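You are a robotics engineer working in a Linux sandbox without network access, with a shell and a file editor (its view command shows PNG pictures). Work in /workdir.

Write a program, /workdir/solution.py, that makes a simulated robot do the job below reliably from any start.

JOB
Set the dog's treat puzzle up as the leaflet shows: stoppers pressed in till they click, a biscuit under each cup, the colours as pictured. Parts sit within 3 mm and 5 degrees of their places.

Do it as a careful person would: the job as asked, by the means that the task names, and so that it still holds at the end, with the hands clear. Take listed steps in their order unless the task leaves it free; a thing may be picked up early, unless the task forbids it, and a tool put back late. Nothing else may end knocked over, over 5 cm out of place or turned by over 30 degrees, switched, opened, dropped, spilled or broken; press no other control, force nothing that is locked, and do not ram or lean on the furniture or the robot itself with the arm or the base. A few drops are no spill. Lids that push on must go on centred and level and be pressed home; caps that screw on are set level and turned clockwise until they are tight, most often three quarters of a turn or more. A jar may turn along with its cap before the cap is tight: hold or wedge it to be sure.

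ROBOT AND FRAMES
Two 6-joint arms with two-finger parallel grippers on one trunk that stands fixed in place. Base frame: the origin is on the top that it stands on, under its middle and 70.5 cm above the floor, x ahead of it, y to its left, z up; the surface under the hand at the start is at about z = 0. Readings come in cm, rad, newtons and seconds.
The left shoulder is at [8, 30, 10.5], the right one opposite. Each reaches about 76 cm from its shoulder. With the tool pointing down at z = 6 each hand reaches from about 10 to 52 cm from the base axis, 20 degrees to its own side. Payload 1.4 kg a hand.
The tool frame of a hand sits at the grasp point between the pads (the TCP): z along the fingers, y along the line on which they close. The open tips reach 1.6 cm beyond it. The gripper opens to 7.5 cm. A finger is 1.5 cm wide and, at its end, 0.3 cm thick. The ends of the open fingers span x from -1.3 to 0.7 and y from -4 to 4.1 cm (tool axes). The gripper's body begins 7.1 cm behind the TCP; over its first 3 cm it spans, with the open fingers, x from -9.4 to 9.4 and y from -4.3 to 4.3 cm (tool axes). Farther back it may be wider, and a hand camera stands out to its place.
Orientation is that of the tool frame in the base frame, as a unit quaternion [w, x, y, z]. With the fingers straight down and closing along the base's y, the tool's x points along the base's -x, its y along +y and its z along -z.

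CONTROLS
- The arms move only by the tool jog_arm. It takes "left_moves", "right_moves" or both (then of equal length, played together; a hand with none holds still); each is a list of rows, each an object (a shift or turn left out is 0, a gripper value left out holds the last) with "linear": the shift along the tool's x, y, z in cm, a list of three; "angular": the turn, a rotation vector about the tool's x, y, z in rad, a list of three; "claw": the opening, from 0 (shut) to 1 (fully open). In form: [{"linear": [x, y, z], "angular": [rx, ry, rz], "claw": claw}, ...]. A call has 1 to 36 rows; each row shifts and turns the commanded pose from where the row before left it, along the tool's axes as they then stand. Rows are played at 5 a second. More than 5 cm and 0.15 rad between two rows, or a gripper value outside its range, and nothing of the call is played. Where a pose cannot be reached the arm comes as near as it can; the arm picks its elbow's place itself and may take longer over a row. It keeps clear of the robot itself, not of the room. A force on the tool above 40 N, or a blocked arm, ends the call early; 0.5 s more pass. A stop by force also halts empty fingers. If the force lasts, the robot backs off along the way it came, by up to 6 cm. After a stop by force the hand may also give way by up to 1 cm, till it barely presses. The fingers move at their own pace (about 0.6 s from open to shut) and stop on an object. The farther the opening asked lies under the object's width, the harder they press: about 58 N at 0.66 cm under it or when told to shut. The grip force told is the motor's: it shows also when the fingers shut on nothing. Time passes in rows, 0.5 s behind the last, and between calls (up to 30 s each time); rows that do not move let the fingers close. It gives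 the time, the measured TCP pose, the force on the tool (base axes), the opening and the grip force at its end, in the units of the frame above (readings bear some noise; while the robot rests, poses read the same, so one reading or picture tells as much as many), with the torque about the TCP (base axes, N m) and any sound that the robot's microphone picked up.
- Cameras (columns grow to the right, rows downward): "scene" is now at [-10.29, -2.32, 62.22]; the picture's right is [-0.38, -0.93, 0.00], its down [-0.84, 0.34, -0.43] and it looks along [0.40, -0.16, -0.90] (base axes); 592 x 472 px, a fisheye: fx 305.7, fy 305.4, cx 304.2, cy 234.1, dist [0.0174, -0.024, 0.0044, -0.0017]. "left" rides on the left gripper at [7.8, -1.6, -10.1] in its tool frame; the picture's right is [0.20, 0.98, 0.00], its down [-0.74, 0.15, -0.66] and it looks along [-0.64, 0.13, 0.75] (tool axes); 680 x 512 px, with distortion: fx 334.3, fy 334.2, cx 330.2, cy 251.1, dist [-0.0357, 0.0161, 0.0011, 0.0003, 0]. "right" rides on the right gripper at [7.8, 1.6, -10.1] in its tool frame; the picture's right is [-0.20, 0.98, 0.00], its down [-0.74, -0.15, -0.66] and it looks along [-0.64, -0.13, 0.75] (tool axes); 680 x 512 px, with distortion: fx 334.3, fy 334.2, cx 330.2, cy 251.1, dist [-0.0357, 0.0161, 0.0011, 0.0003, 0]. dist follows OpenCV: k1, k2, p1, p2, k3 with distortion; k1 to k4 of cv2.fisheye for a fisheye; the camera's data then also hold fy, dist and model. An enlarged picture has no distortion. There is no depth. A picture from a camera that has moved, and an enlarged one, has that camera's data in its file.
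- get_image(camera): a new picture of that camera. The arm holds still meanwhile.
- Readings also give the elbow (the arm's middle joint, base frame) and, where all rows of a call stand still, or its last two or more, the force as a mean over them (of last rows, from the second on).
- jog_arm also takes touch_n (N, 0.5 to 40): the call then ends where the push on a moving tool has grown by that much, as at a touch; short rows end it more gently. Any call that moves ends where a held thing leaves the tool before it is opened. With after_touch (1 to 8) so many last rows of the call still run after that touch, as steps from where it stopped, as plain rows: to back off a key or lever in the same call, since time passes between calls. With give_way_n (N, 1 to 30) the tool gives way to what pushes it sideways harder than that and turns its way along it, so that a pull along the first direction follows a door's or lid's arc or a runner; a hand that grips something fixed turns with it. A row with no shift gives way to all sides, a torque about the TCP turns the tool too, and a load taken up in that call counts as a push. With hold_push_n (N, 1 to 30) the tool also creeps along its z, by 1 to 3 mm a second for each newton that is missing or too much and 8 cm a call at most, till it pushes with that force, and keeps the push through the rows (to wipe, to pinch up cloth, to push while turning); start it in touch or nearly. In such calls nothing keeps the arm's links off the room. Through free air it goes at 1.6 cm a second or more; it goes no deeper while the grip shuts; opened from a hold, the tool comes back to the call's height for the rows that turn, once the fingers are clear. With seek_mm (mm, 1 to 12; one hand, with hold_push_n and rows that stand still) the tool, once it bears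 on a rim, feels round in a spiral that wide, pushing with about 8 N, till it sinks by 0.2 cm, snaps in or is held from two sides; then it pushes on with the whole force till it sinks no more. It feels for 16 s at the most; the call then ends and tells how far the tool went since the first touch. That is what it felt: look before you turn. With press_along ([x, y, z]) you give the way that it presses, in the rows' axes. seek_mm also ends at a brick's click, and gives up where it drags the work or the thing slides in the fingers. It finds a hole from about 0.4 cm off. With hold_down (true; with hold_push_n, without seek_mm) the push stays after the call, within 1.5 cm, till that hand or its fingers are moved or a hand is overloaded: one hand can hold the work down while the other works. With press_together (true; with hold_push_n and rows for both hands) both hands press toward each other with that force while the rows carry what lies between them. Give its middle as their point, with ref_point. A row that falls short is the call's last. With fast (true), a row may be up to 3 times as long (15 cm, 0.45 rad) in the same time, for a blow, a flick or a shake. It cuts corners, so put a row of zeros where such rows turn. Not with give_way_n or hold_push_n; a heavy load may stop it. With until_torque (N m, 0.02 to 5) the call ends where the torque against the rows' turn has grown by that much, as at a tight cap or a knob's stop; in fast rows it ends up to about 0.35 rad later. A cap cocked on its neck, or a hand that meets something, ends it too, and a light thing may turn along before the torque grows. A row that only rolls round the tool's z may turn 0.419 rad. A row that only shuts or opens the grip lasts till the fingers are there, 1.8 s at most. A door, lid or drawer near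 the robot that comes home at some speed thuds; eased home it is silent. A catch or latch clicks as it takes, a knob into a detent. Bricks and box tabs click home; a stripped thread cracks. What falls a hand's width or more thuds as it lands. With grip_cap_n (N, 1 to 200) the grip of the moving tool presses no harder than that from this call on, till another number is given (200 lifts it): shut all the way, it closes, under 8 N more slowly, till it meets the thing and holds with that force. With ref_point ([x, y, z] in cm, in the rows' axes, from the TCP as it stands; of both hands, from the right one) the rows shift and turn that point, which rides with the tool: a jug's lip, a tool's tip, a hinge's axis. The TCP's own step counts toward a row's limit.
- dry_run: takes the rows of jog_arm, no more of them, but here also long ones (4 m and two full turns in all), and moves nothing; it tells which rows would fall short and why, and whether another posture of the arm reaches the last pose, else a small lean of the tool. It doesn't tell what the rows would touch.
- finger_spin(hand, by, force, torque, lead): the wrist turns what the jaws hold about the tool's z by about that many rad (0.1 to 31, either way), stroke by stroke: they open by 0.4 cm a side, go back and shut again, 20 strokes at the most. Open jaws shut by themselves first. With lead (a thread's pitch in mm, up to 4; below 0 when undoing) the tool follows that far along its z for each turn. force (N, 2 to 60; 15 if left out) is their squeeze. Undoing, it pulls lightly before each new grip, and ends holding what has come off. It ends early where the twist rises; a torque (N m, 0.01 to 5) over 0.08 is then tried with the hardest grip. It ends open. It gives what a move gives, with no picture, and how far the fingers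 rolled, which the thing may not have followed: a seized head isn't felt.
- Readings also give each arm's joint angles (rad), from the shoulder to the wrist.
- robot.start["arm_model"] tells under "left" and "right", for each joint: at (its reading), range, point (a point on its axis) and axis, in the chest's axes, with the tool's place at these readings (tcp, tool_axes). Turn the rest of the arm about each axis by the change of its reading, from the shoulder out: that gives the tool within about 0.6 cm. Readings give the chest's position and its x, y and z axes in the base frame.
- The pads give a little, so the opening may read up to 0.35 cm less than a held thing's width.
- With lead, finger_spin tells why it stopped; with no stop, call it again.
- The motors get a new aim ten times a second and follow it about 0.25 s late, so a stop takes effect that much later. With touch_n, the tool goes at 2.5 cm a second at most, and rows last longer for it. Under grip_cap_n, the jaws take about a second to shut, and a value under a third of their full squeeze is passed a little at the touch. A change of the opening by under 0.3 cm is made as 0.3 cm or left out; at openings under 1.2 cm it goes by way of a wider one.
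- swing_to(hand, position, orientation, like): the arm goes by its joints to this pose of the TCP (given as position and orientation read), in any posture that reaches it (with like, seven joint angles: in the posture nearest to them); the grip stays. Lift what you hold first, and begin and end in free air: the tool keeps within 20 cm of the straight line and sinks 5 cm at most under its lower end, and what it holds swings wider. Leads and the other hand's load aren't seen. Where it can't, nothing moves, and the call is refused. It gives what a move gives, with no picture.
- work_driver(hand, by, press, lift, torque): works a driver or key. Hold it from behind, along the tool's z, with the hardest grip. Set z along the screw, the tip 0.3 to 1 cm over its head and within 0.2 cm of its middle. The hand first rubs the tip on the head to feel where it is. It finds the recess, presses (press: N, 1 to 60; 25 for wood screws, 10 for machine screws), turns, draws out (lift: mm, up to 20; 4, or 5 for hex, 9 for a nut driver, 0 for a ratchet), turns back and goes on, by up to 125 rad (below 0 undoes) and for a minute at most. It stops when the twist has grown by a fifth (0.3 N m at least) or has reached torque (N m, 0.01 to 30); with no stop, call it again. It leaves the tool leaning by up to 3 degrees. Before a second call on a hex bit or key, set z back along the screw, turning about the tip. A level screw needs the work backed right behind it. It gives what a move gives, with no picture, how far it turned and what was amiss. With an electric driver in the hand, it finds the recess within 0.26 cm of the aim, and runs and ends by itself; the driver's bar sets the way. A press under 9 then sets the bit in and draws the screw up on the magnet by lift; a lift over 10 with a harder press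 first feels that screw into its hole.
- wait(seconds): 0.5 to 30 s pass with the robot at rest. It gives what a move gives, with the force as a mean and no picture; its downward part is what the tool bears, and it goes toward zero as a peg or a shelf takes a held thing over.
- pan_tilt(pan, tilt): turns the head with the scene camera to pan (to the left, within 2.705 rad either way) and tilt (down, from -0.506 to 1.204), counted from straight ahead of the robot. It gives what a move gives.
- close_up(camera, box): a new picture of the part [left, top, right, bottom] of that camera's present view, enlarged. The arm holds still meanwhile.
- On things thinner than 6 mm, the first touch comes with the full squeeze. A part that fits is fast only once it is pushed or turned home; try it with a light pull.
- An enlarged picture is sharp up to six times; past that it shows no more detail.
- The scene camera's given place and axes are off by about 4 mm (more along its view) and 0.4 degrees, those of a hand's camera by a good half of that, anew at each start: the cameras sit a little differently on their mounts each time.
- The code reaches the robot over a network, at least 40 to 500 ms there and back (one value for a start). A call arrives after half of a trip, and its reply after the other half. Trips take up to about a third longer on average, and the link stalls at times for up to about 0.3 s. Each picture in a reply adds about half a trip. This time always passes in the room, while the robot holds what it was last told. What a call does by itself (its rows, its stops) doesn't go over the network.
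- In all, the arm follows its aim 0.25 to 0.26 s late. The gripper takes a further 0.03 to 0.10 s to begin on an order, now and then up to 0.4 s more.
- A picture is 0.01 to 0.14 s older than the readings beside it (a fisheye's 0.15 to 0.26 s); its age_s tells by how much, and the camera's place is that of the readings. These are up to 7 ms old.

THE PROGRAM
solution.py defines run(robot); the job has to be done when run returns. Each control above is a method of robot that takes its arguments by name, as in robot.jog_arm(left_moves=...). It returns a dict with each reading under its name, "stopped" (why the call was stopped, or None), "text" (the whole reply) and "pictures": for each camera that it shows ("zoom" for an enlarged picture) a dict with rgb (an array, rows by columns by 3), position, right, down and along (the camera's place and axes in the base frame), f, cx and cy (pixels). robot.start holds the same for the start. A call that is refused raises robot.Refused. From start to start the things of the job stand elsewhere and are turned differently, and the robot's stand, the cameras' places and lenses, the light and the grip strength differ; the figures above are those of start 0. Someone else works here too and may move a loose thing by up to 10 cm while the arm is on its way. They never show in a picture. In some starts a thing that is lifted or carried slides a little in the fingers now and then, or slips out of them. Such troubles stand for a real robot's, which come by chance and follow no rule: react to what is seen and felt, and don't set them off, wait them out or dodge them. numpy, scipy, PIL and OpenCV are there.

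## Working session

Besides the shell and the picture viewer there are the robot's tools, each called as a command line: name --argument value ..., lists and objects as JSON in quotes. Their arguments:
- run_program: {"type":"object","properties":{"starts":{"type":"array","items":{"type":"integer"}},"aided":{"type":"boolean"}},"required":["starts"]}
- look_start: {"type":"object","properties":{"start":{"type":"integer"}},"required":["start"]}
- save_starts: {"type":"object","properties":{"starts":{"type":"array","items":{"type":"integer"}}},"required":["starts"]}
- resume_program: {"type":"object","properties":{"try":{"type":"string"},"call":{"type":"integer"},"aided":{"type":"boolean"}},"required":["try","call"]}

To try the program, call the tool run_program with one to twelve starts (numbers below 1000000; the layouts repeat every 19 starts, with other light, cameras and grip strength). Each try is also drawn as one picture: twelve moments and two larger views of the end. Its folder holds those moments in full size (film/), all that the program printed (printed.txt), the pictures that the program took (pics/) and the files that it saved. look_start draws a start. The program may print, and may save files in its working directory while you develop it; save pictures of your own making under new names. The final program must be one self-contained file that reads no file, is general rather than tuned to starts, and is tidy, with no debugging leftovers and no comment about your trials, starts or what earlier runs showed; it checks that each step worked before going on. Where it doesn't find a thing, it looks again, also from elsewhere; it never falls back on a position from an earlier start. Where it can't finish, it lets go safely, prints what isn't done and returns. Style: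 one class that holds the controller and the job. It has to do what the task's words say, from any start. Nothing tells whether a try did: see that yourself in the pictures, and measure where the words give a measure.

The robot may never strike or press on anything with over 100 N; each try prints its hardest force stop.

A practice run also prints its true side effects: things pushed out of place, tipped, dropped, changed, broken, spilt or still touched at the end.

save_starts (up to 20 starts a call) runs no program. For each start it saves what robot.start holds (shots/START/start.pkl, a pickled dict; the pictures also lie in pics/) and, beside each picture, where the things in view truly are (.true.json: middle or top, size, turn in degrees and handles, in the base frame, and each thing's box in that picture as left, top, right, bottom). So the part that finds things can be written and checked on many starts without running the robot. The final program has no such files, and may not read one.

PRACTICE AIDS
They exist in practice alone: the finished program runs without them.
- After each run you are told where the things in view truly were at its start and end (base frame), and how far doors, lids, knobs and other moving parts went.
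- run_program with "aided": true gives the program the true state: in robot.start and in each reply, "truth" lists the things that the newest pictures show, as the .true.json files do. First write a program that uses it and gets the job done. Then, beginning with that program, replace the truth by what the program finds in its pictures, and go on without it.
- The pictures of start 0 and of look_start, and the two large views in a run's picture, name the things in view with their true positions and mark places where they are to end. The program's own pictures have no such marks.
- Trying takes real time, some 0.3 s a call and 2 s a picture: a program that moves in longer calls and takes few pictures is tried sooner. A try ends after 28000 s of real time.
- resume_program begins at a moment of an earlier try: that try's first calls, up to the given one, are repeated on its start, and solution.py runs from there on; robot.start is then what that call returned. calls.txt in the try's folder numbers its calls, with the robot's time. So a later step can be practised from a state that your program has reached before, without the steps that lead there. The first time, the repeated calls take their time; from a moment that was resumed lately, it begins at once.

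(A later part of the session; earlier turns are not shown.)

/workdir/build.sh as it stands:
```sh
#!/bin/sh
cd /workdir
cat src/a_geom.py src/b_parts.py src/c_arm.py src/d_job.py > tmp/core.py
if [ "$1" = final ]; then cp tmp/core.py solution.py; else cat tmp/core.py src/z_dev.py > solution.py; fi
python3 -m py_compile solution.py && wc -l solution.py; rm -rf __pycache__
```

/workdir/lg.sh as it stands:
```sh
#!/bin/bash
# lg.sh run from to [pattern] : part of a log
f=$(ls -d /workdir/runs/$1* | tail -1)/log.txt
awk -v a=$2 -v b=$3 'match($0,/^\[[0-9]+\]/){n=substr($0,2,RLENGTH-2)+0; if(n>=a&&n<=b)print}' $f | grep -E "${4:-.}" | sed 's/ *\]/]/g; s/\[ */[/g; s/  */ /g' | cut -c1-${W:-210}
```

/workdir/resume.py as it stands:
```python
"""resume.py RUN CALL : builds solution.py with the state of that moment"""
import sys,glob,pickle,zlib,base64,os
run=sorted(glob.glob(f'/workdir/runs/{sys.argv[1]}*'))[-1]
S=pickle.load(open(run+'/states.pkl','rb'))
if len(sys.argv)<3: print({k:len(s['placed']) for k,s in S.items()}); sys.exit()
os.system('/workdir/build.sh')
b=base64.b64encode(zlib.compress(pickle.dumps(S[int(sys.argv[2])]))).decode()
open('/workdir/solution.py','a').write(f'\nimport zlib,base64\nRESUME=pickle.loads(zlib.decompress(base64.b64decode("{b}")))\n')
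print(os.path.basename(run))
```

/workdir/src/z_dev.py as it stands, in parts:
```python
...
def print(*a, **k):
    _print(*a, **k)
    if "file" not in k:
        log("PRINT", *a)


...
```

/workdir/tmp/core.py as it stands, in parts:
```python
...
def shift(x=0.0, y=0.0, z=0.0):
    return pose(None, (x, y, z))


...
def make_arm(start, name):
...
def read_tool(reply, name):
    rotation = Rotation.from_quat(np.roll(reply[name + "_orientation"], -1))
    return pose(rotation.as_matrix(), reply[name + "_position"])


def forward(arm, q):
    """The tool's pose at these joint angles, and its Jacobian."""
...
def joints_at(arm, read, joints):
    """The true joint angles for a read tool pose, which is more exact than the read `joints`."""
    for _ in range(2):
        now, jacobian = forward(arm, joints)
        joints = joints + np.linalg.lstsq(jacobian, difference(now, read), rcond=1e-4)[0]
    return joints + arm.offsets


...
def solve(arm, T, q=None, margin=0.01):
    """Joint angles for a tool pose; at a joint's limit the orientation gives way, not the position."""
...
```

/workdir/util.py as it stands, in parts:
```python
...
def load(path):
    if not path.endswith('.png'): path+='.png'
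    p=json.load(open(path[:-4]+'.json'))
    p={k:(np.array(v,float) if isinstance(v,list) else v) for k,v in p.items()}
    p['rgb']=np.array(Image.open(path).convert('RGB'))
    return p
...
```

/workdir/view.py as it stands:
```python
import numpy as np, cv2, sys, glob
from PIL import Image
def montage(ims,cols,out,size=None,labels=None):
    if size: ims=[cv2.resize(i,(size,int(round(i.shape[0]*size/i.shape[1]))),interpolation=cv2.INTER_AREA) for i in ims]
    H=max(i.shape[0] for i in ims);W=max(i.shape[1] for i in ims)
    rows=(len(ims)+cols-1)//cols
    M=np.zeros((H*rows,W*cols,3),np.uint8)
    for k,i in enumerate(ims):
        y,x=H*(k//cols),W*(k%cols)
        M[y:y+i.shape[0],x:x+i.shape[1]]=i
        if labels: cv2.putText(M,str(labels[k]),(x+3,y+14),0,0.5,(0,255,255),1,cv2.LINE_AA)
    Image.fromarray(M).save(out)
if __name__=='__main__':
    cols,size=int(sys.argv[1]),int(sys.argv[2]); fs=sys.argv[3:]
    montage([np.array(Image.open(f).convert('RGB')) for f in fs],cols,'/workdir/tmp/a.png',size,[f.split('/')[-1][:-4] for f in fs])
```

run_program --starts '[1]'

```text
start 1: the program ran to its end; ended at 471 s after 176 calls; force stops 0; side effects: none; picture: runs/016_start1/film.png
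truly, at the start (base frame, cm): puzzle board middle [28.3, -8.1, 1.2], turned -94.0 degrees; puzzle upright middle [36.3, -34.8, 7.6], turned -88.0 degrees; puzzle upright middle [36.4, -42.4, 7.6], turned -89.0 degrees; puzzle upright middle [36.6, -49.9, 7.6], turned -89.0 degrees; treat bottle middle [26.3, -36.3, 4.7], turned -89.0 degrees; dog biscuit middle [26.2, 35.1, 1.3], turned -91.0 degrees; hiding cup middle [37.5, 26.0, 3.3], turned -91.0 degrees; dog biscuit middle [26.1, 28.9, 1.3], turned -91.0 degrees; hiding cup middle [37.4, 17.7, 3.3], turned -91.0 degrees; dog biscuit middle [26.0, 22.7, 1.3], turned -91.0 degrees; hiding cup middle [37.7, 34.3, 3.3], turned -91.0 degrees; bottle stopper middle [24.2, 15.1, 1.4], turned -91.0 degrees; bottle stopper middle [31.4, 12.5, 1.4], turned -91.0 degrees; treat tray middle [31.5, 23.5, 0.6], turned -91.0 degrees; treat puzzle leaflet middle [54.0, 18.0, 13.3], turned -90.0 degrees; upright tray middle [31.2, -42.5, 1.0], turned -89.0 degrees
truly, at the end (base frame, cm): puzzle board middle [28.3, -8.1, 1.2], turned -94.0 degrees; puzzle upright middle [33.9, 0.3, 8.0], turned -94.0 degrees; puzzle upright middle [33.2, -8.9, 8.0], turned -94.0 degrees; puzzle upright middle [32.7, -16.7, 8.0], turned -94.0 degrees; treat bottle middle [33.6, -3.7, 7.6], turned 80.0 degrees; treat bottle middle [34.2, -12.3, 6.7], turned 43.0 degrees; dog biscuit middle [26.2, 35.1, 1.3], turned -91.0 degrees; hiding cup middle [37.5, 26.0, 3.3], turned -91.0 degrees; dog biscuit middle [26.1, 28.9, 1.3], turned -91.0 degrees; hiding cup middle [37.4, 17.7, 3.3], turned -91.0 degrees; dog biscuit middle [26.0, 22.7, 1.3], turned -91.0 degrees; hiding cup middle [37.7, 34.3, 3.3], turned -91.0 degrees; bottle stopper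 middle [24.2, 15.1, 1.4], turned -91.0 degrees; bottle stopper middle [32.9, -4.7, 12.0], turned -84.0 degrees; coffee mill drawer middle [26.8, -72.0, 3.2], slid to 0.0 (shut 0.0, open 7.5); coffee mill middle [29.0, -72.0, 8.3], turned -90.0 degrees
truly, parts that move: coffee mill crank turns from 0 (shut) to 360 (open) degrees: 0 at the start, 0 to 0 on the way, 0 at the end; coffee mill drawer slides from 0 (shut) to 75 (open) mm: 0 at the start, 0 to 0 on the way, 0 at the end
Setback: the bottle is not where it was
Setback: the board is nowhere to be seen
Setback: the board is nowhere to be seen
 ~~~~~~~~~~~~~~^^^^^^^^^^^^
  File "solution.py", line 1209, in fit_in
    raise RuntimeError(f"the {kind.name} could not be put in its place")
RuntimeError: the stopper could not be put in its place

calls 176 real 670 s, cpu 196 s
```

View /workdir/runs/016_start1/film.png

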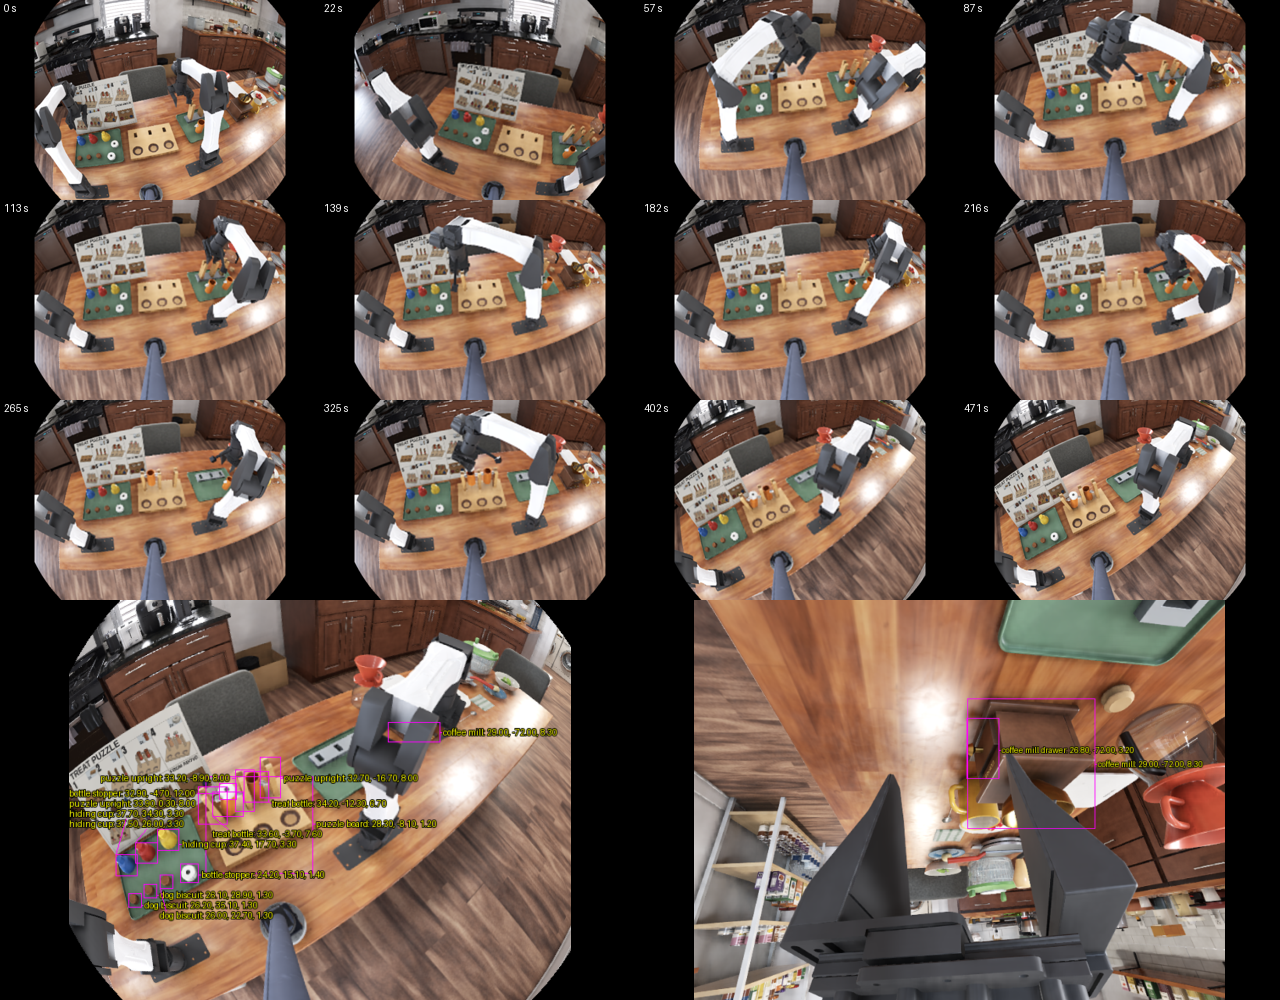

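```bash
cd /workdir && ./lg.sh 016 0 200 'STEP|PLAN|MEASURE|CONFIRM|PRINT|calibrated|stopped|KEY|height'
```

```text
[21] calibrated left [-0.3 0.28 -0.84 -1.27 -0.17 1.66] [-0.56 0.67 -0.06] [-0.01 -0.07 0.04]
[30] calibrated right [0.32 -0.55 -0.57 -4.71 0.61 -0.12] [-1.62 0.45 -0.17] [0.11 -0.42 -0.16]
[32] STEP upright [5. 8.3 0.9]
[32] PLAN upright [37.14 -34.43 0.11] right yaw 1 lean 22 0.4s
[40] grip 1.51 height 3.2192100114673643
[42] grip 1.51 height 4.271794226707405
[43] MEASURE upright off [0.11 -0.12 3.3 -1.02 -0.22 0.58] grip [0.26 -0.03 -0.07 -0.22 1.62 -0.11]
[45] grip 1.51 height 2.984597055155903
[46] MEASURE upright off [-0.02 -0.04 2. 0.05 0.13 -0.05] grip [0.26 -0.03 -0.06 -0.25 1.73 -0.15]
[47] grip 1.51 height 0.919324068036568
[47] grip 1.51 height 0.919324068036568
[50] CONFIRM upright [0.42 -0.05 -0.15 -0.21 -0.76 0.17]
[50] STEP upright [5. 0. 0.9]
[50] PLAN upright [37.3 -34.93 0.33] right yaw 2 lean 22 0.1s
[52] PLAN upright [37.46 -42.08 0.5] right yaw 2 lean 23 0.1s
[60] grip 1.51 height 3.2397578835379433
[62] grip 1.51 height 4.318339602361276
[63] MEASURE upright off [0.04 -0.24 3.41 -0.45 -0.6 -0.11] grip [0.34 0.03 -0.19 0.04 0.88 0.81]
[65] grip 1.51 height 2.933734328072341
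[66] MEASURE upright off [-0.03 -0.02 2.01 -0.25 -0.23 0.15] grip [0.34 0.02 -0.19 0.05 0.89 0.7]
[67] grip 1.51 height 0.924884025946918
[67] grip 1.51 height 0.924884025946918
[70] CONFIRM upright [-0.08 0.01 0.01 0.15 0.19 0.28]
[70] STEP upright [5. -8.3 0.9]
[70] PLAN upright [38.12 -50.03 0.33] right yaw 5 lean 22 0.1s
[80] grip 1.51 height 3.3386190126112796
[82] grip 1.51 height 4.5814712269629
[83] MEASURE upright off [-0.1 -0.12 3.7 -0.56 -1.25 -0.25] grip [0.3 0.01 -0.2 0.06 0.51 0.49]
[85] grip 1.51 height 2.9464962207670258
[86] MEASURE upright off [-0.06 0.03 2. -0.15 -0.03 0.42] grip [0.3 0.01 -0.19 0.06 0.62 0.41]
[87] grip 1.51 height 0.9223564669688278
[87] grip 1.51 height 0.9223564669688278
[90] CONFIRM upright [0.04 -0.02 -0.02 0.1 0.06 0.25]
[90] STEP bottle [5. 4.15 13.15]
[90] PLAN bottle [26.91 -35.85 7.29] right yaw -89 lean 30 0.6s
[99] grip 4.1 height 9.808041306772445
[102] grip 4.1 height 18.27317377739574
[103] MEASURE bottle off [0.17 -0.23 5.07 -3.19 0.36 -0.17] grip [0.07 0.01 -0.07 -0.33 1.68 0.02]
[106] grip 4.1 height 16.410935619714756
[107] MEASURE bottle off [-0.09 0. 3.2 1.74 -0.65 -0.11] grip [-0.02 -0.02 -0.05 0.13 -0.11 0.03]
[110] grip 4.1 height 16.413211333494463
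[111] MEASURE bottle off [0.13 -0.17 3.14 0. 0.11 -0.23] grip [-0.02 -0.02 -0.06 0.07 -0.17 0.1]
[113] grip 4.1 height 16.38192560710635
[114] MEASURE bottle off [0. -0.06 3.06 -1.4 0.14 0.12] grip [-0. -0.02 0.04 0.02 1. 0.06]
[115] grip 4.1 height 13.19954359246298
[115] grip 4.1 height 13.19954359246298
[118] CONFIRM bottle [0.01 -0.01 0.06 1.43 0.39 0.28]
[118] STEP bottle [5. -4.15 13.15]
[118] PLAN bottle [27.22 -48.26 7.31] right yaw -89 lean 23 0.3s
[128] grip 4.13 height 10.015964853603773
[131] grip 4.13 height 18.392750876389815
[132] MEASURE bottle off [-0.1 -0.24 5.28 -0.67 -1.04 -0.53] grip [-0.06 0.02 -0.01 0.13 -0.33 -0.41]
[134] grip 4.13 height 16.41759812194126
[135] MEASURE bottle off [0.06 0.01 3.19 0.15 -0.17 0.16] grip [-0.08 0.01 0.02 0.15 -0.53 -0.35]
[136] grip 4.13 height 13.293477067129773
[136] grip 4.13 height 13.293477067129773
[139] CONFIRM bottle [0.01 -0.1 0.11 1.58 -0.85 -0.05]
[139] STEP stopper [5. 4.15 14.34]
[139] PLAN stopper [31.63 13.46 0.28] right yaw 60 lean 22 0.8s
[149] grip 4.18 height 3.001195282364887
[151] grip 4.18 height 17.337522463719893
[152] MEASURE stopper off [-0.02 0.06 2.93 -1.12 0.85 -1.14] grip [0.01 0.04 -0.15 -0.18 0.67 0.01]
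[153] grip 4.18 height 15.627667319006765
[154] MEASURE stopper off [-0.07 -0.14 1.17 -0.05 0.19 -0.28] grip [0.01 0.03 -0.14 -0.21 0.64 0.02]
[155] grip 4.18 height 15.576202166319948
[156] MEASURE stopper off [-0.04 -0.08 1.13 0.39 0.14 0.18] grip [-0. 0.03 -0.13 -0.29 0.66 0.04]
[158] jog right 12 {'hold_push_n': 28} t 334.9 P [34.08, -4.85, 14.89] F [-5.4, -4.0, 19.5] gap 4.18 44.8 heard: snap KEY:heard
[158] grip 4.18 height 14.070809741588096
[161] PRINT Setback: the bottle is not where it was
[170] PRINT Setback: the board is nowhere to be seen
[176] PRINT Setback: the board is nowhere to be seen
[176] PRINT ~~~~~~~~~~~~~~^^^^^^^^^^^^
[176] PRINT calls 176 real 670 s, cpu 196 s
```

```bash
cd /workdir && ./lg.sh 016 149 170; python3 show.py 016 3 660 139 152 154 156 161 | tail -1; ls runs/016_start1/film
```

```text
[149] jog right 3 {} t 318.2 P [32.01, 10.32, 4.37] F [-0.8, -0.2, 0.6] gap 4.18 45.1
[149] grip 4.18 height 3.001195282364887
[150] fit stopper share 0.51 sight 1.00 col 0.96 at [31.89 13.22 3.01] yaw 0.0 tilt 0.6 d [0.01 0.03 0.09 -0.24 0.29 0.03]
[151] jog right 24 {} t 324.6 P [33.86, -5.98, 18.77] F [1.2, 0.8, 0.5] gap 4.18 44.9
[151] grip 4.18 height 17.337522463719893
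[152] fit stopper share 0.48 sight 0.92 col 0.95 at [33.99 -3.76 17.31] yaw 11.0 tilt 0.3 d [-0.06 -0.09 0.05 -0.29 0.14 0.03]
[152] fit board share 0.66 sight 0.24 col 0.00 at [28.86 -7.56 -0.05] yaw -3.6 tilt 0.3 d [0. -0.01 0.02 0.18 -0.02 -0.02]
[152] fit bottle share 0.54 sight 0.68 col 0.92 at [34.04 -3.8 13.2] yaw -2.9 tilt 1.4 d [-0.04 -0. 0.07 0.63 -0.91 0.79]
[152] MEASURE stopper off [-0.02 0.06 2.93 -1.12 0.85 -1.14] grip [0.01 0.04 -0.15 -0.18 0.67 0.01]
[153] jog right 2 {} t 326.8 P [33.77, -6.19, 16.96] F [0.7, 1.5, 0.5] gap 4.18 45.4
[153] grip 4.18 height 15.627667319006765
[154] fit stopper share 0.49 sight 0.98 col 0.95 at [33.95 -3.86 15.5] yaw 12.2 tilt 1.1 d [0.01 0.01 -0. 0.03 0.03 -0.]
[154] fit board share 0.58 sight 0.24 col 0.00 at [28.86 -7.52 -0.04] yaw -3.6 tilt 0.3 d [0. 0.04 0.03 0.14 -0.02 0.]
[154] fit bottle share 0.53 sight 0.53 col 0.94 at [34.05 -3.71 13.14] yaw -2.5 tilt 1.3 d [-0.02 0.03 0.01 0.53 -0.87 1.09]
[154] MEASURE stopper off [-0.07 -0.14 1.17 -0.05 0.19 -0.28] grip [0.01 0.03 -0.14 -0.21 0.64 0.02]
[155] jog right 1 {} t 329.0 P [33.78, -6.08, 16.9] F [-1.7, -0.2, -1.8] gap 4.18 45.6
[155] grip 4.18 height 15.576202166319948
[156] fit stopper share 0.50 sight 0.98 col 0.95 at [33.96 -3.76 15.47] yaw 12.6 tilt 1.5 d [0. 0.01 -0.01 0.01 0.08 0.02]
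[156] fit board share 0.58 sight 0.24 col 0.00 at [28.85 -7.48 -0.05] yaw -3.5 tilt 0.3 d [-0.01 0.07 0.03 0.11 -0.04 0.11]
[156] fit bottle share 0.53 sight 0.54 col 0.94 at [34.02 -3.66 13.15] yaw -2.5 tilt 1.3 d [-0.03 0.03 0.02 0.54 -0.9 0.98]
[156] MEASURE stopper off [-0.04 -0.08 1.13 0.39 0.14 0.18] grip [-0. 0.03 -0.13 -0.29 0.66 0.04]
[157] jog right 4 {'touch_n': 6} t 331.9 P [33.8, -5.91, 16.0] F [1.0, 0.5, 2.8] gap 4.18 45.6
[158] jog right 12 {'hold_push_n': 28} t 334.9 P [34.08, -4.85, 14.89] F [-5.4, -4.0, 19.5] gap 4.18 44.8 heard: snap KEY:heard
[158] grip 4.18 height 14.070809741588096
[159] jog right 3 {} t 336.4 P [33.28, -6.1, 9.39] F [-0.2, 0.3, -0.2] gap 5.09 0.1
[160] jog right 8 {} t 338.7 P [31.78, -10.47, 19.82] F [-2.3, -1.1, -1.2] gap 5.09 0.1
[161] fit board share 0.41 sight 0.37 col 0.82 at [28.93 -7.59 -0.01] yaw -3.4 tilt 0.7 d [0.08 -0.03 0.07 0.29 -0.4 0.27]
[161] fit bottle share 0.25 sight 0.45 col 0.92 at [33.42 -3.67 13.16] yaw -3.4 tilt 1.1 d [-0.63 0.15 -0.06 -0.08 -0.56 -0.02]
[161] PRINT Setback: the bottle is not where it was
[162] jog right 3 {} t 341.0 P [31.76, -10.48, 19.91] F [0.3, 0.1, -0.6] gap 6.07 0.0
[163] jog right 1 {} t 341.9 P [31.65, -10.59, 21.59] F [-1.3, -0.4, -0.8] gap 6.07 0.2
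[164] jog right 34 {} t 349.4 P [14.81, -50.08, 21.23] F [-0.1, 1.4, -0.6] gap 6.07 0.1
[166] fit board share 0.30 sight 1.00 col 0.91 at [28.82 -7.54 0.07] yaw -3.7 tilt 0.2 d [-0.03 -0.24 0.07 0.13 0.2 -0.65]
[166] fit board share 0.18 sight 1.00 col 0.92 at [26.35 -7.39 0.04] yaw -3.7 tilt 0.3 d [0.1 -0.09 0.04 0.16 0.21 -0.7]
[166] fit board share 0.14 sight 1.00 col 0.82 at [29.34 1.47 0.22] yaw -3.0 tilt 0.3 d [-0.16 0.32 0.22 -0.23 0.12 0.03]
[166] fit board share 0.15 sight 1.00 col 0.93 at [24.23 -7.25 -0.05] yaw -3.6 tilt 1.1 d [1.23 0.05 -0.05 -1.04 -0.32 -0.65]
[166] fit board share 0.11 sight 1.00 col 0.92 at [25.55 -4.45 -0.36] yaw -29.3 tilt 0.2 d [-0.05 -0.4 -0.36 -0.23 0.08 0.65]
[168] fit board share 0.15 sight 0.70 col 0.90 at [29.37 1.08 -0.05] yaw 2.6 tilt 0.7 d [-0.13 -0.07 -0.05 -0.65 -0.11 -0.36]
[168] fit board share 0.13 sight 0.81 col 0.43 at [41.13 11.51 0.88] yaw -24.2 tilt 0.3 d [0.58 -0.04 0.88 -0.21 -0.23 -0.21]
[168] fit board share 0.09 sight 0.95 col 0.40 at [24.01 6.13 -0.12] yaw -39.7 tilt 0.4 d [0.36 -0.87 -0.12 -0.24 0.3 -0.73]
[168] fit board share 0.14 sight 0.71 col 0.91 at [28.21 1.1 0.02] yaw 2.5 tilt 0.5 d [1.31 -0.05 0.02 -0.54 -0.09 -0.49]
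[168] fit board share 0.12 sight 0.81 col 0.89 at [30.66 4.53 -0.11] yaw -29.8 tilt 0.3 d [0.51 -0.52 -0.11 -0.2 -0.16 0.24]
[170] fit board share 0.20 sight 0.83 col 0.82 at [28.35 -16.14 0.17] yaw -3.7 tilt 0.2 d [0.15 0.26 0.17 0.1 0.16 -0.69]
[170] fit board share 0.08 sight 1.00 col 0.88 at [25.5 -18.41 0.75] yaw 44.5 tilt 0.3 d [-0.75 -0.06 0.75 -0.12 -0.29 -0.51]
[170] fit board share 0.19 sight 0.48 col 0.90 at [30.13 -7.9 -0.41] yaw -8.2 tilt 0.4 d [0.63 0.05 -0.41 -0.34 -0.26 0.77]
[170] fit board share 0.09 sight 0.89 col 0.88 at [25.04 -15.65 0.32] yaw -12.0 tilt 0.1 d [0.74 0.1 0.32 0.09 0.02 -0.03]
[170] fit board share 0.09 sight 0.83 col 0.91 at [23.9 -13.21 -0.65] yaw -24.2 tilt 0.1 d [0.25 -0.06 -0.65 0.07 0.12 -0.19]
[170] PRINT Setback: the board is nowhere to be seen
00_0s.png
01_22s.png
02_57s.png
03_87s.png
04_113s.png
05_139s.png
06_182s.png
07_216s.png
08_265s.png
09_325s.png
10_402s.png
11_471s.png
```

View /workdir/tmp/a.png

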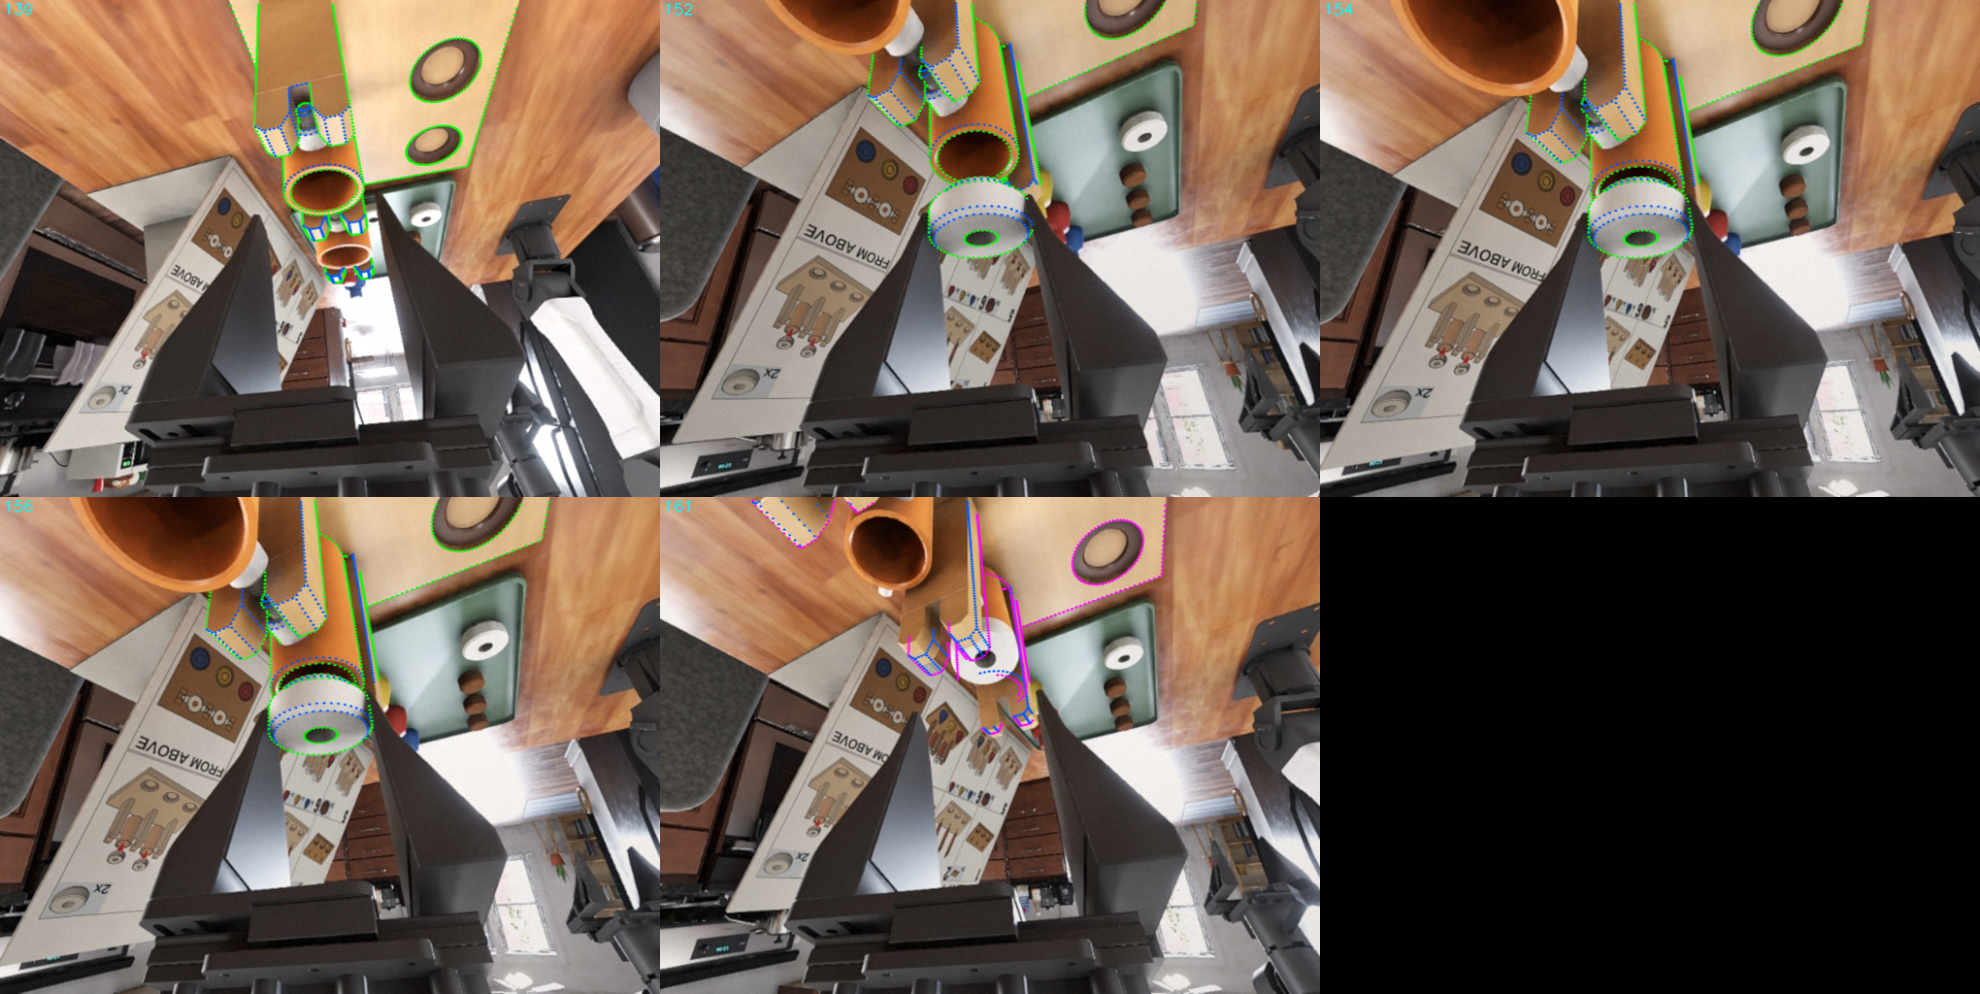

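```bash
cd /workdir && ls runs/016_start1; sed -n 155,162p runs/016_start1/calls.txt | cut -c1-400; python3 resume.py 016; python3 -c "
import pickle,numpy as np
np.set_printoptions(precision=2,suppress=True,linewidth=200)
S=pickle.load(open('shots/1/start.pkl','rb'))
m=S['arm_model']['right']
for k in m: print(k,np.array(m[k]))
"
```

```text
calls.txt
film
film.png
fits.pkl
log.txt
pics
printed.txt
solution.py
states.pkl
155 329.0 s jog_arm
156 329.2 s get_image
157 331.9 s jog_arm
158 334.9 s jog_arm
159 336.4 s jog_arm
160 338.7 s jog_arm
161 338.8 s get_image
162 341.0 s jog_arm
{32: 0, 50: 1, 70: 2, 90: 3, 118: 4, 139: 5}
at [0.   0.46 0.   1.25 1.45 1.58 0.01]
range [[-2.58  3.02]
 [-1.54  2.06]
 [ 0.    0.  ]
 [ 0.03  3.05]
 [-1.54  1.54]
 [ 0.03  3.11]
 [-2.06  2.06]]
point [[  6.   -30.    -4.09]
 [  8.   -30.     0.  ]
 [  8.   -30.     0.  ]
 [ 19.68 -30.    23.68]
 [ 44.79 -30.    26.14]
 [ 48.6  -30.    18.67]
 [ 44.59 -30.02  15.22]]
axis [[ 0.    0.    1.  ]
 [ 0.    1.    0.  ]
 [ 0.    0.    0.  ]
 [ 0.    1.    0.  ]
 [ 0.    1.    0.  ]
 [-1.    0.    0.02]
 [-0.02 -0.   -1.  ]]
slides [False False False False False False False]
tcp [ 39.95 -30.05   2.2 ]
tool_axes [[-1.    0.01  0.02]
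 [ 0.01  1.   -0.01]
 [-0.02 -0.   -1.  ]]
```

```bash
cd /workdir && cat > solution.py <<'EOF'
import pickle
def run(robot):
    out=[{k:v for k,v in robot.start.items() if k!='pictures'}]
    def rec(r):
        out.append({k:v for k,v in r.items() if k!='pictures'}); return r
    rec(robot.wait(seconds=1))
    r=rec(robot.jog_arm(right_moves=[{}]*4))
    robot.get_image(camera="right"); robot.pan_tilt(pan=-0.05,tilt=0.9); robot.close_up(camera="scene",box=[240,170,370,300])
    print(out[0]['text'])
    for i in range(6):
        r=rec(robot.jog_arm(right_moves=[{"linear":[0.37,0,-0.93]},{},{},{}]))
        print(r['right_position'],r['right_ft_force'],r['right_moment'],r['right_joint angles'])
    robot.get_image(camera="right"); robot.close_up(camera="scene",box=[240,170,370,300])
    r=rec(robot.jog_arm(right_moves=[{"claw":0.8},{},{},{}]))
    print(r['right_position'],r['right_ft_force'],r['right_moment'],r['right_joint angles'])
    robot.get_image(camera="right"); robot.close_up(camera="scene",box=[240,170,370,300])
    pickle.dump(out,open('out.pkl','wb'))
EOF
```

```text
(no output)
```

resume_program --try "016_start1" --call 158

```text
start 1: the program ran to its end; ended at 351 s after 16 calls; force stops 0; side effects: tp upright1 is still touched; picture: runs/017_start1/film.png
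truly, at the start (base frame, cm): puzzle board middle [28.3, -8.1, 1.2], turned -94.0 degrees; puzzle upright middle [36.3, -34.8, 7.6], turned -88.0 degrees; puzzle upright middle [36.4, -42.4, 7.6], turned -89.0 degrees; puzzle upright middle [36.6, -49.9, 7.6], turned -89.0 degrees; treat bottle middle [26.3, -36.3, 4.7], turned -89.0 degrees; dog biscuit middle [26.2, 35.1, 1.3], turned -91.0 degrees; hiding cup middle [37.5, 26.0, 3.3], turned -91.0 degrees; dog biscuit middle [26.1, 28.9, 1.3], turned -91.0 degrees; hiding cup middle [37.4, 17.7, 3.3], turned -91.0 degrees; dog biscuit middle [26.0, 22.7, 1.3], turned -91.0 degrees; hiding cup middle [37.7, 34.3, 3.3], turned -91.0 degrees; bottle stopper middle [24.2, 15.1, 1.4], turned -91.0 degrees; bottle stopper middle [31.4, 12.5, 1.4], turned -91.0 degrees; treat tray middle [31.5, 23.5, 0.6], turned -91.0 degrees; treat puzzle leaflet middle [54.0, 18.0, 13.3], turned -90.0 degrees; upright tray middle [31.2, -42.5, 1.0], turned -89.0 degrees
truly, at the end (base frame, cm): puzzle board middle [28.3, -8.1, 1.2], turned -94.0 degrees; puzzle upright middle [33.9, -0.2, 8.0], turned -94.0 degrees; puzzle upright middle [33.0, -8.8, 8.1], turned -94.0 degrees; puzzle upright middle [32.7, -16.7, 8.0], turned -94.0 degrees; treat bottle middle [34.1, -3.5, 6.7], turned 145.0 degrees; treat bottle middle [34.2, -11.9, 6.7], turned 43.0 degrees; dog biscuit middle [26.2, 35.1, 1.3], turned -91.0 degrees; hiding cup middle [37.5, 26.0, 3.3], turned -91.0 degrees; dog biscuit middle [26.1, 28.9, 1.3], turned -91.0 degrees; hiding cup middle [37.4, 17.7, 3.3], turned -91.0 degrees; dog biscuit middle [26.0, 22.7, 1.3], turned -91.0 degrees; hiding cup middle [37.7, 34.3, 3.3], turned -91.0 degrees; bottle stopper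 middle [24.2, 15.1, 1.4], turned -91.0 degrees; bottle stopper middle [34.1, -3.5, 11.2], turned -20.0 degrees; treat puzzle leaflet middle [54.0, 18.0, 13.3], turned -90.0 degrees; treat tray middle [31.5, 23.5, 0.6], turned -91.0 degrees
truly, parts that move: coffee mill crank turns from 0 (shut) to 360 (open) degrees: 0 at the start, 0 to 0 on the way, 0 at the end; coffee mill drawer slides from 0 (shut) to 75 (open) mm: 0 at the start, 0 to 0 on the way, 0 at the end
time_s: 334.9
left_position: [14.16, 50.31, 21.5]
left_orientation: [0.151, -0.548, 0.815, 0.114]
left_ft_force: [-0.5, 0.0, 0.0]
left_mean force: [-0.1, 0.07, -0.04]
left_moment: [0.02, 0.0, 0.01]
left_finger_gap: 7.49
left_gripper_force: 0.1
left_joint angles: [-1.173, -0.314, 0.0, 1.726, 1.351, 1.595, 0.007]
left_elbow: [3.61, 24.29, 35.6]
right_position: [34.08, -4.84, 14.87]
right_orientation: [0.205, -0.578, 0.777, 0.139]
right_ft_force: [-4.9, -4.4, 20.0]
right_mean force: [-2.39, -1.93, 13.83]
right_moment: [0.25, 0.0, 0.12]
right_finger_gap: 4.18
right_gripper_force: 45.0
right_joint angles: [0.677, 0.143, 0.0, 1.602, 0.962, 1.312, -0.545]
right_elbow: [10.5, -26.42, 36.6]
right joints allow a turn about the tool's z of: [2.793, -1.396]
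chest position: [-0.02, -0.01, 10.51]
chest axes: [[1.0, 0.0, 0.0002], [0.0, 1.0, 0.0], [-0.0002, 0.0, 1.0]]
head pan, tilt: [-0.199, 1.031]
heard: snap
[34.16, -5.05, 15.02] [-4.6, -3.6, 16.2] [0.32, -0.04, 0.13] [0.67, 0.136, 0.0, 1.606, 0.962, 1.309, -0.555]
[34.1, -5.52, 14.97] [-2.2, -1.1, 12.9] [0.3, -0.02, 0.06] [0.661, 0.133, 0.0, 1.609, 0.972, 1.306, -0.564]
[33.99, -6.36, 14.74] [-1.3, -1.0, 10.9] [0.31, -0.02, 0.01] [0.646, 0.131, 0.0, 1.613, 0.998, 1.307, -0.578]
[33.92, -6.91, 14.56] [0.9, 0.4, 5.2] [0.29, -0.02, -0.01] [0.635, 0.131, 0.0, 1.616, 1.014, 1.307, -0.588]
[33.9, -7.23, 14.54] [0.9, 2.1, 3.3] [0.23, -0.07, -0.03] [0.63, 0.129, 0.0, 1.616, 1.023, 1.304, -0.6]
[33.75, -7.47, 14.56] [1.3, 4.4, 1.6] [0.11, -0.03, 0.02] [0.621, 0.127, 0.0, 1.618, 1.037, 1.29, -0.621]
[32.46, -9.73, 14.02] [-0.3, 0.2, 0.5] [0.02, -0.02, 0.02] [0.607, 0.122, 0.0, 1.627, 1.126, 1.326, -0.623]
```

```bash
cd /workdir; ls runs/017_start1/pics; python3 - <<'EOF'
import sys,glob; sys.path.insert(0,'.')
from view import montage
import numpy as np
from PIL import Image
fs=sorted(f for f in glob.glob('runs/017_start1/pics/*.png'))
montage([np.array(Image.open(f).convert('RGB')) for f in fs[-6:]],3,'tmp/a.png',640,[f.split('/')[-1] for f in fs[-6:]])
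EOF
```

```text
190_right.json
190_right.png
192_zoom.json
192_zoom.png
200_right.json
200_right.png
201_zoom.json
201_zoom.png
203_right.json
203_right.png
204_zoom.json
204_zoom.png
```

View /workdir/tmp/a.png

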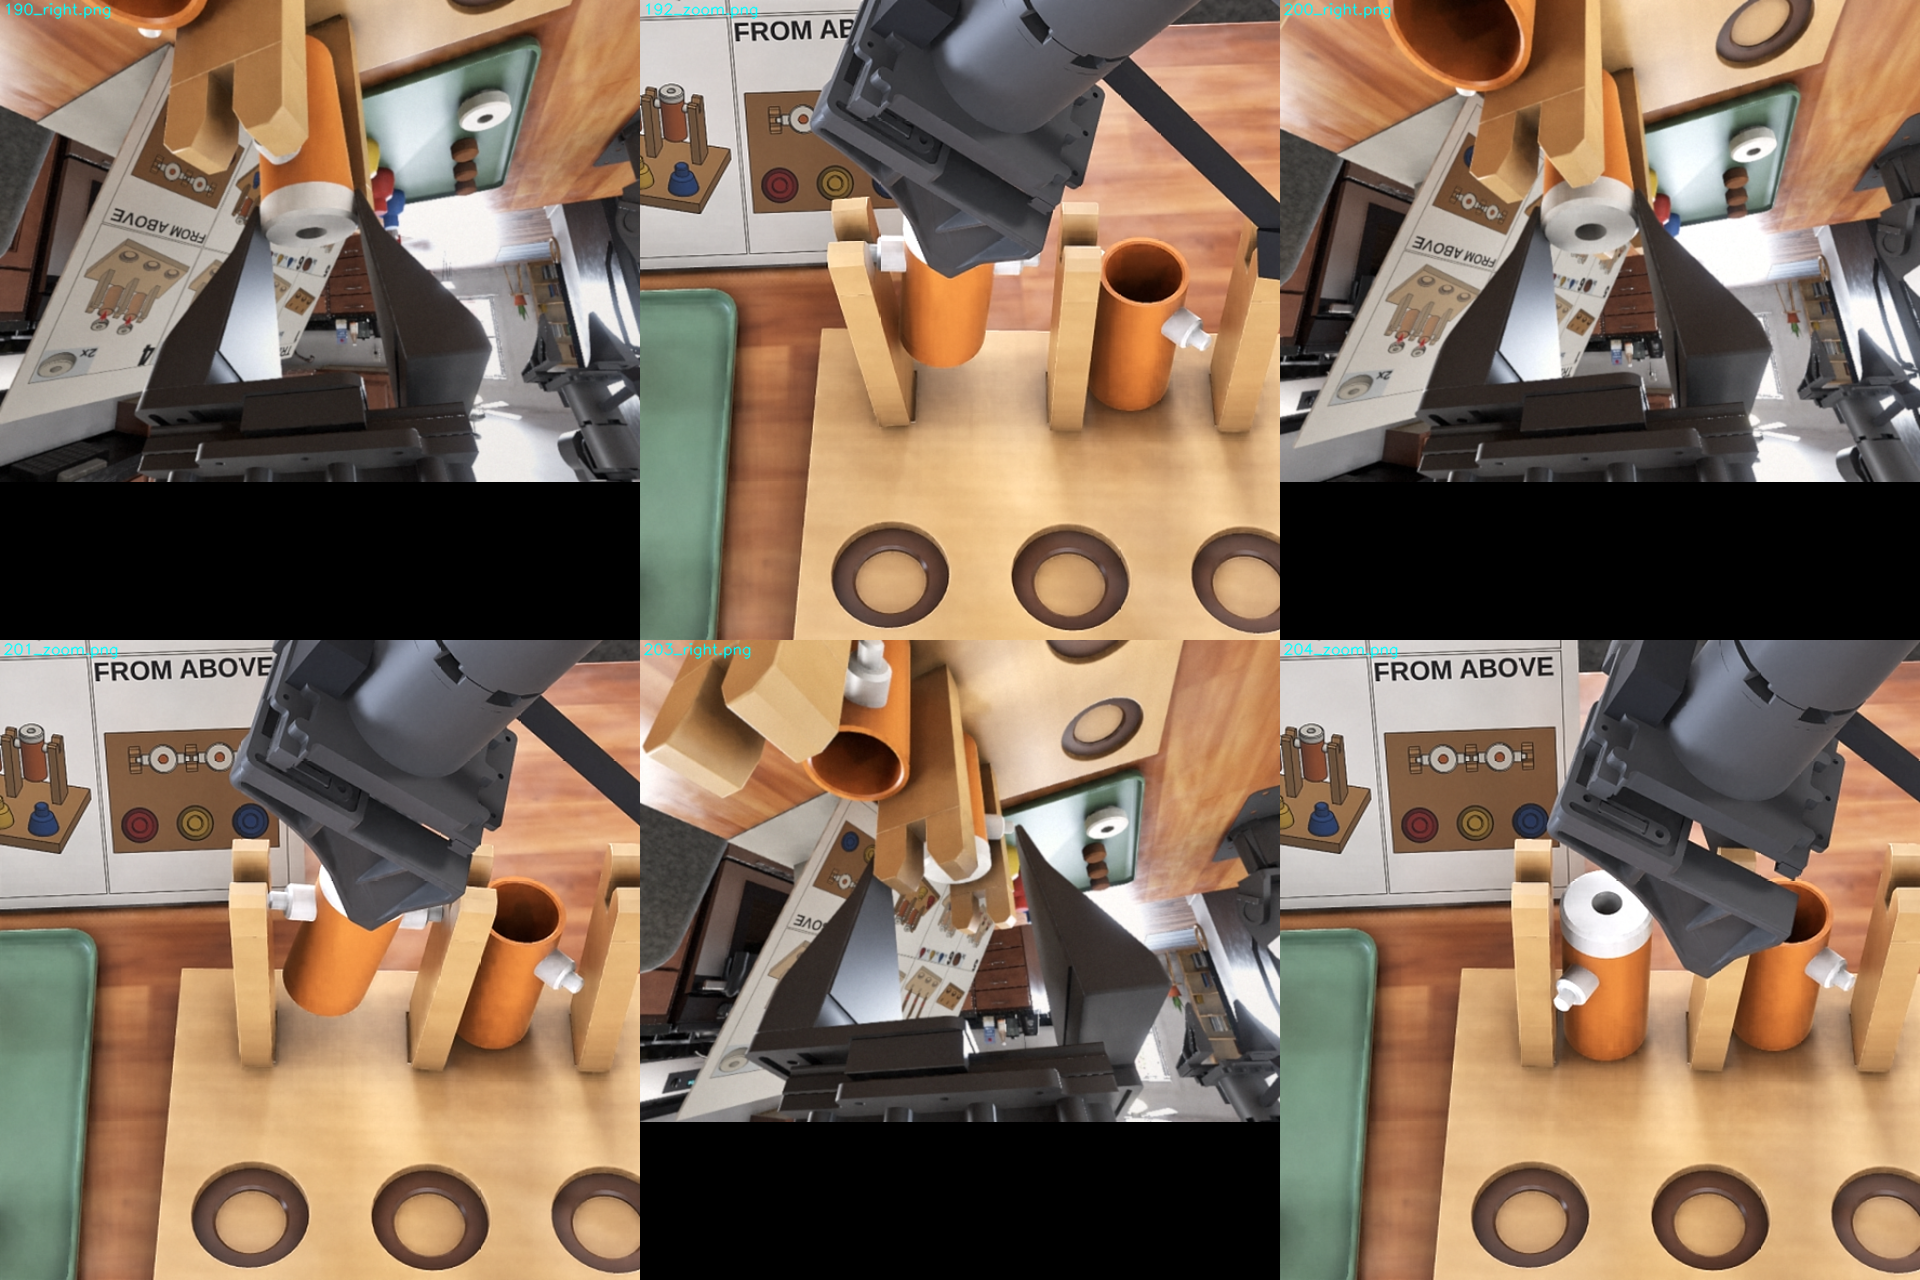

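```bash
cd /workdir && cat > tmp/k1.py <<'EOF'
import sys; sys.path.insert(0,'/workdir')
from refit import *
np.set_printoptions(precision=3)
out=pickle.load(open('runs/017_start1/out.pkl','rb'))
S=pickle.load(open('shots/1/start.pkl','rb'))
arm=C.make_arm(S,'right')
def st(r):
    q=C.joints_at(arm,C.read_tool(r,'right'),np.array(r['right_joint angles'])[arm.moving])
    T,J=C.forward(arm,q)
    F=np.array(r.get('right_mean force',r['right_ft_force']))
    W=np.r_[F/100,r['right_moment']]
    return q,T,J.T@W
# commanded pose: last reading is free -> ~command ; undo the rows
qf,Tf,tf=st(out[-1])
print('free tau',tf)
Q=[];Tau=[]
for i,r in enumerate(out[1:-1],1):
    n=min(6,8-i)
    Tc=Tf@C.shift(-0.37*n,0,0.93*n)
    qc=C.solve(arm,Tc,qf)
    q,T,tau=st(r)
    print(i,'dq',q-qc,'tau',tau,'K',(tau/(q-qc)).round(1))
    Q.append(q-qc);Tau.append(tau-tf)
Q=np.array(Q);Tau=np.array(Tau)
print((Q*Tau).sum(0)/(Q*Q).sum(0))
EOF
python3 tmp/k1.py
```

```text
free tau [ 0.205 -0.169 -0.478 -0.349 -0.117 -0.036]
1 dq [-0.004 -0.096 -0.06   0.008 -0.032  0.006] tau [-0.063 -7.39  -4.785  0.182 -0.508  0.074] K [14.1 76.8 80.1 24.1 15.7 13.4]
2 dq [-0.005 -0.096 -0.06   0.008 -0.033  0.003] tau [-0.01  -7.376 -4.763  0.224 -0.541  0.065] K [ 2.1 76.9 79.3 28.3 16.4 25.5]
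3 dq [ 0.    -0.084 -0.054 -0.02  -0.035  0.005] tau [ 0.241 -6.126 -4.26  -0.163 -0.606  0.028] K [15933.     73.1    79.1     8.3    17.3     5.5]
4 dq [ 0.002 -0.065 -0.048 -0.034 -0.036  0.01 ] tau [ 0.127 -4.966 -3.68  -0.321 -0.51   0.054] K [74.2 76.  76.8  9.4 14.3  5.5]
5 dq [-0.    -0.046 -0.039 -0.038 -0.03   0.008] tau [ 0.014 -3.541 -2.938 -0.524 -0.399  0.048] K [-127.4   76.8   75.1   13.8   13.3    5.6]
6 dq [ 0.002 -0.026 -0.031 -0.05  -0.027  0.008] tau [ 0.104 -2.251 -2.366 -0.83  -0.371  0.018] K [43.4 87.2 77.3 16.5 13.7  2.3]
7 dq [ 0.009 -0.011 -0.019 -0.074 -0.025  0.009] tau [ 0.462 -1.029 -1.632 -0.975 -0.408  0.009] K [51.8 95.7 86.1 13.2 16.4  1. ]
8 dq [ 0.014  0.005 -0.01  -0.09  -0.036  0.003] tau [ 0.984 -0.214 -1.356 -1.2   -0.554 -0.038] K [ 70.  -39.5 138.1  13.3  15.3 -11.2]
[46.043 73.935 69.048  8.207 11.756  9.32 ]
```

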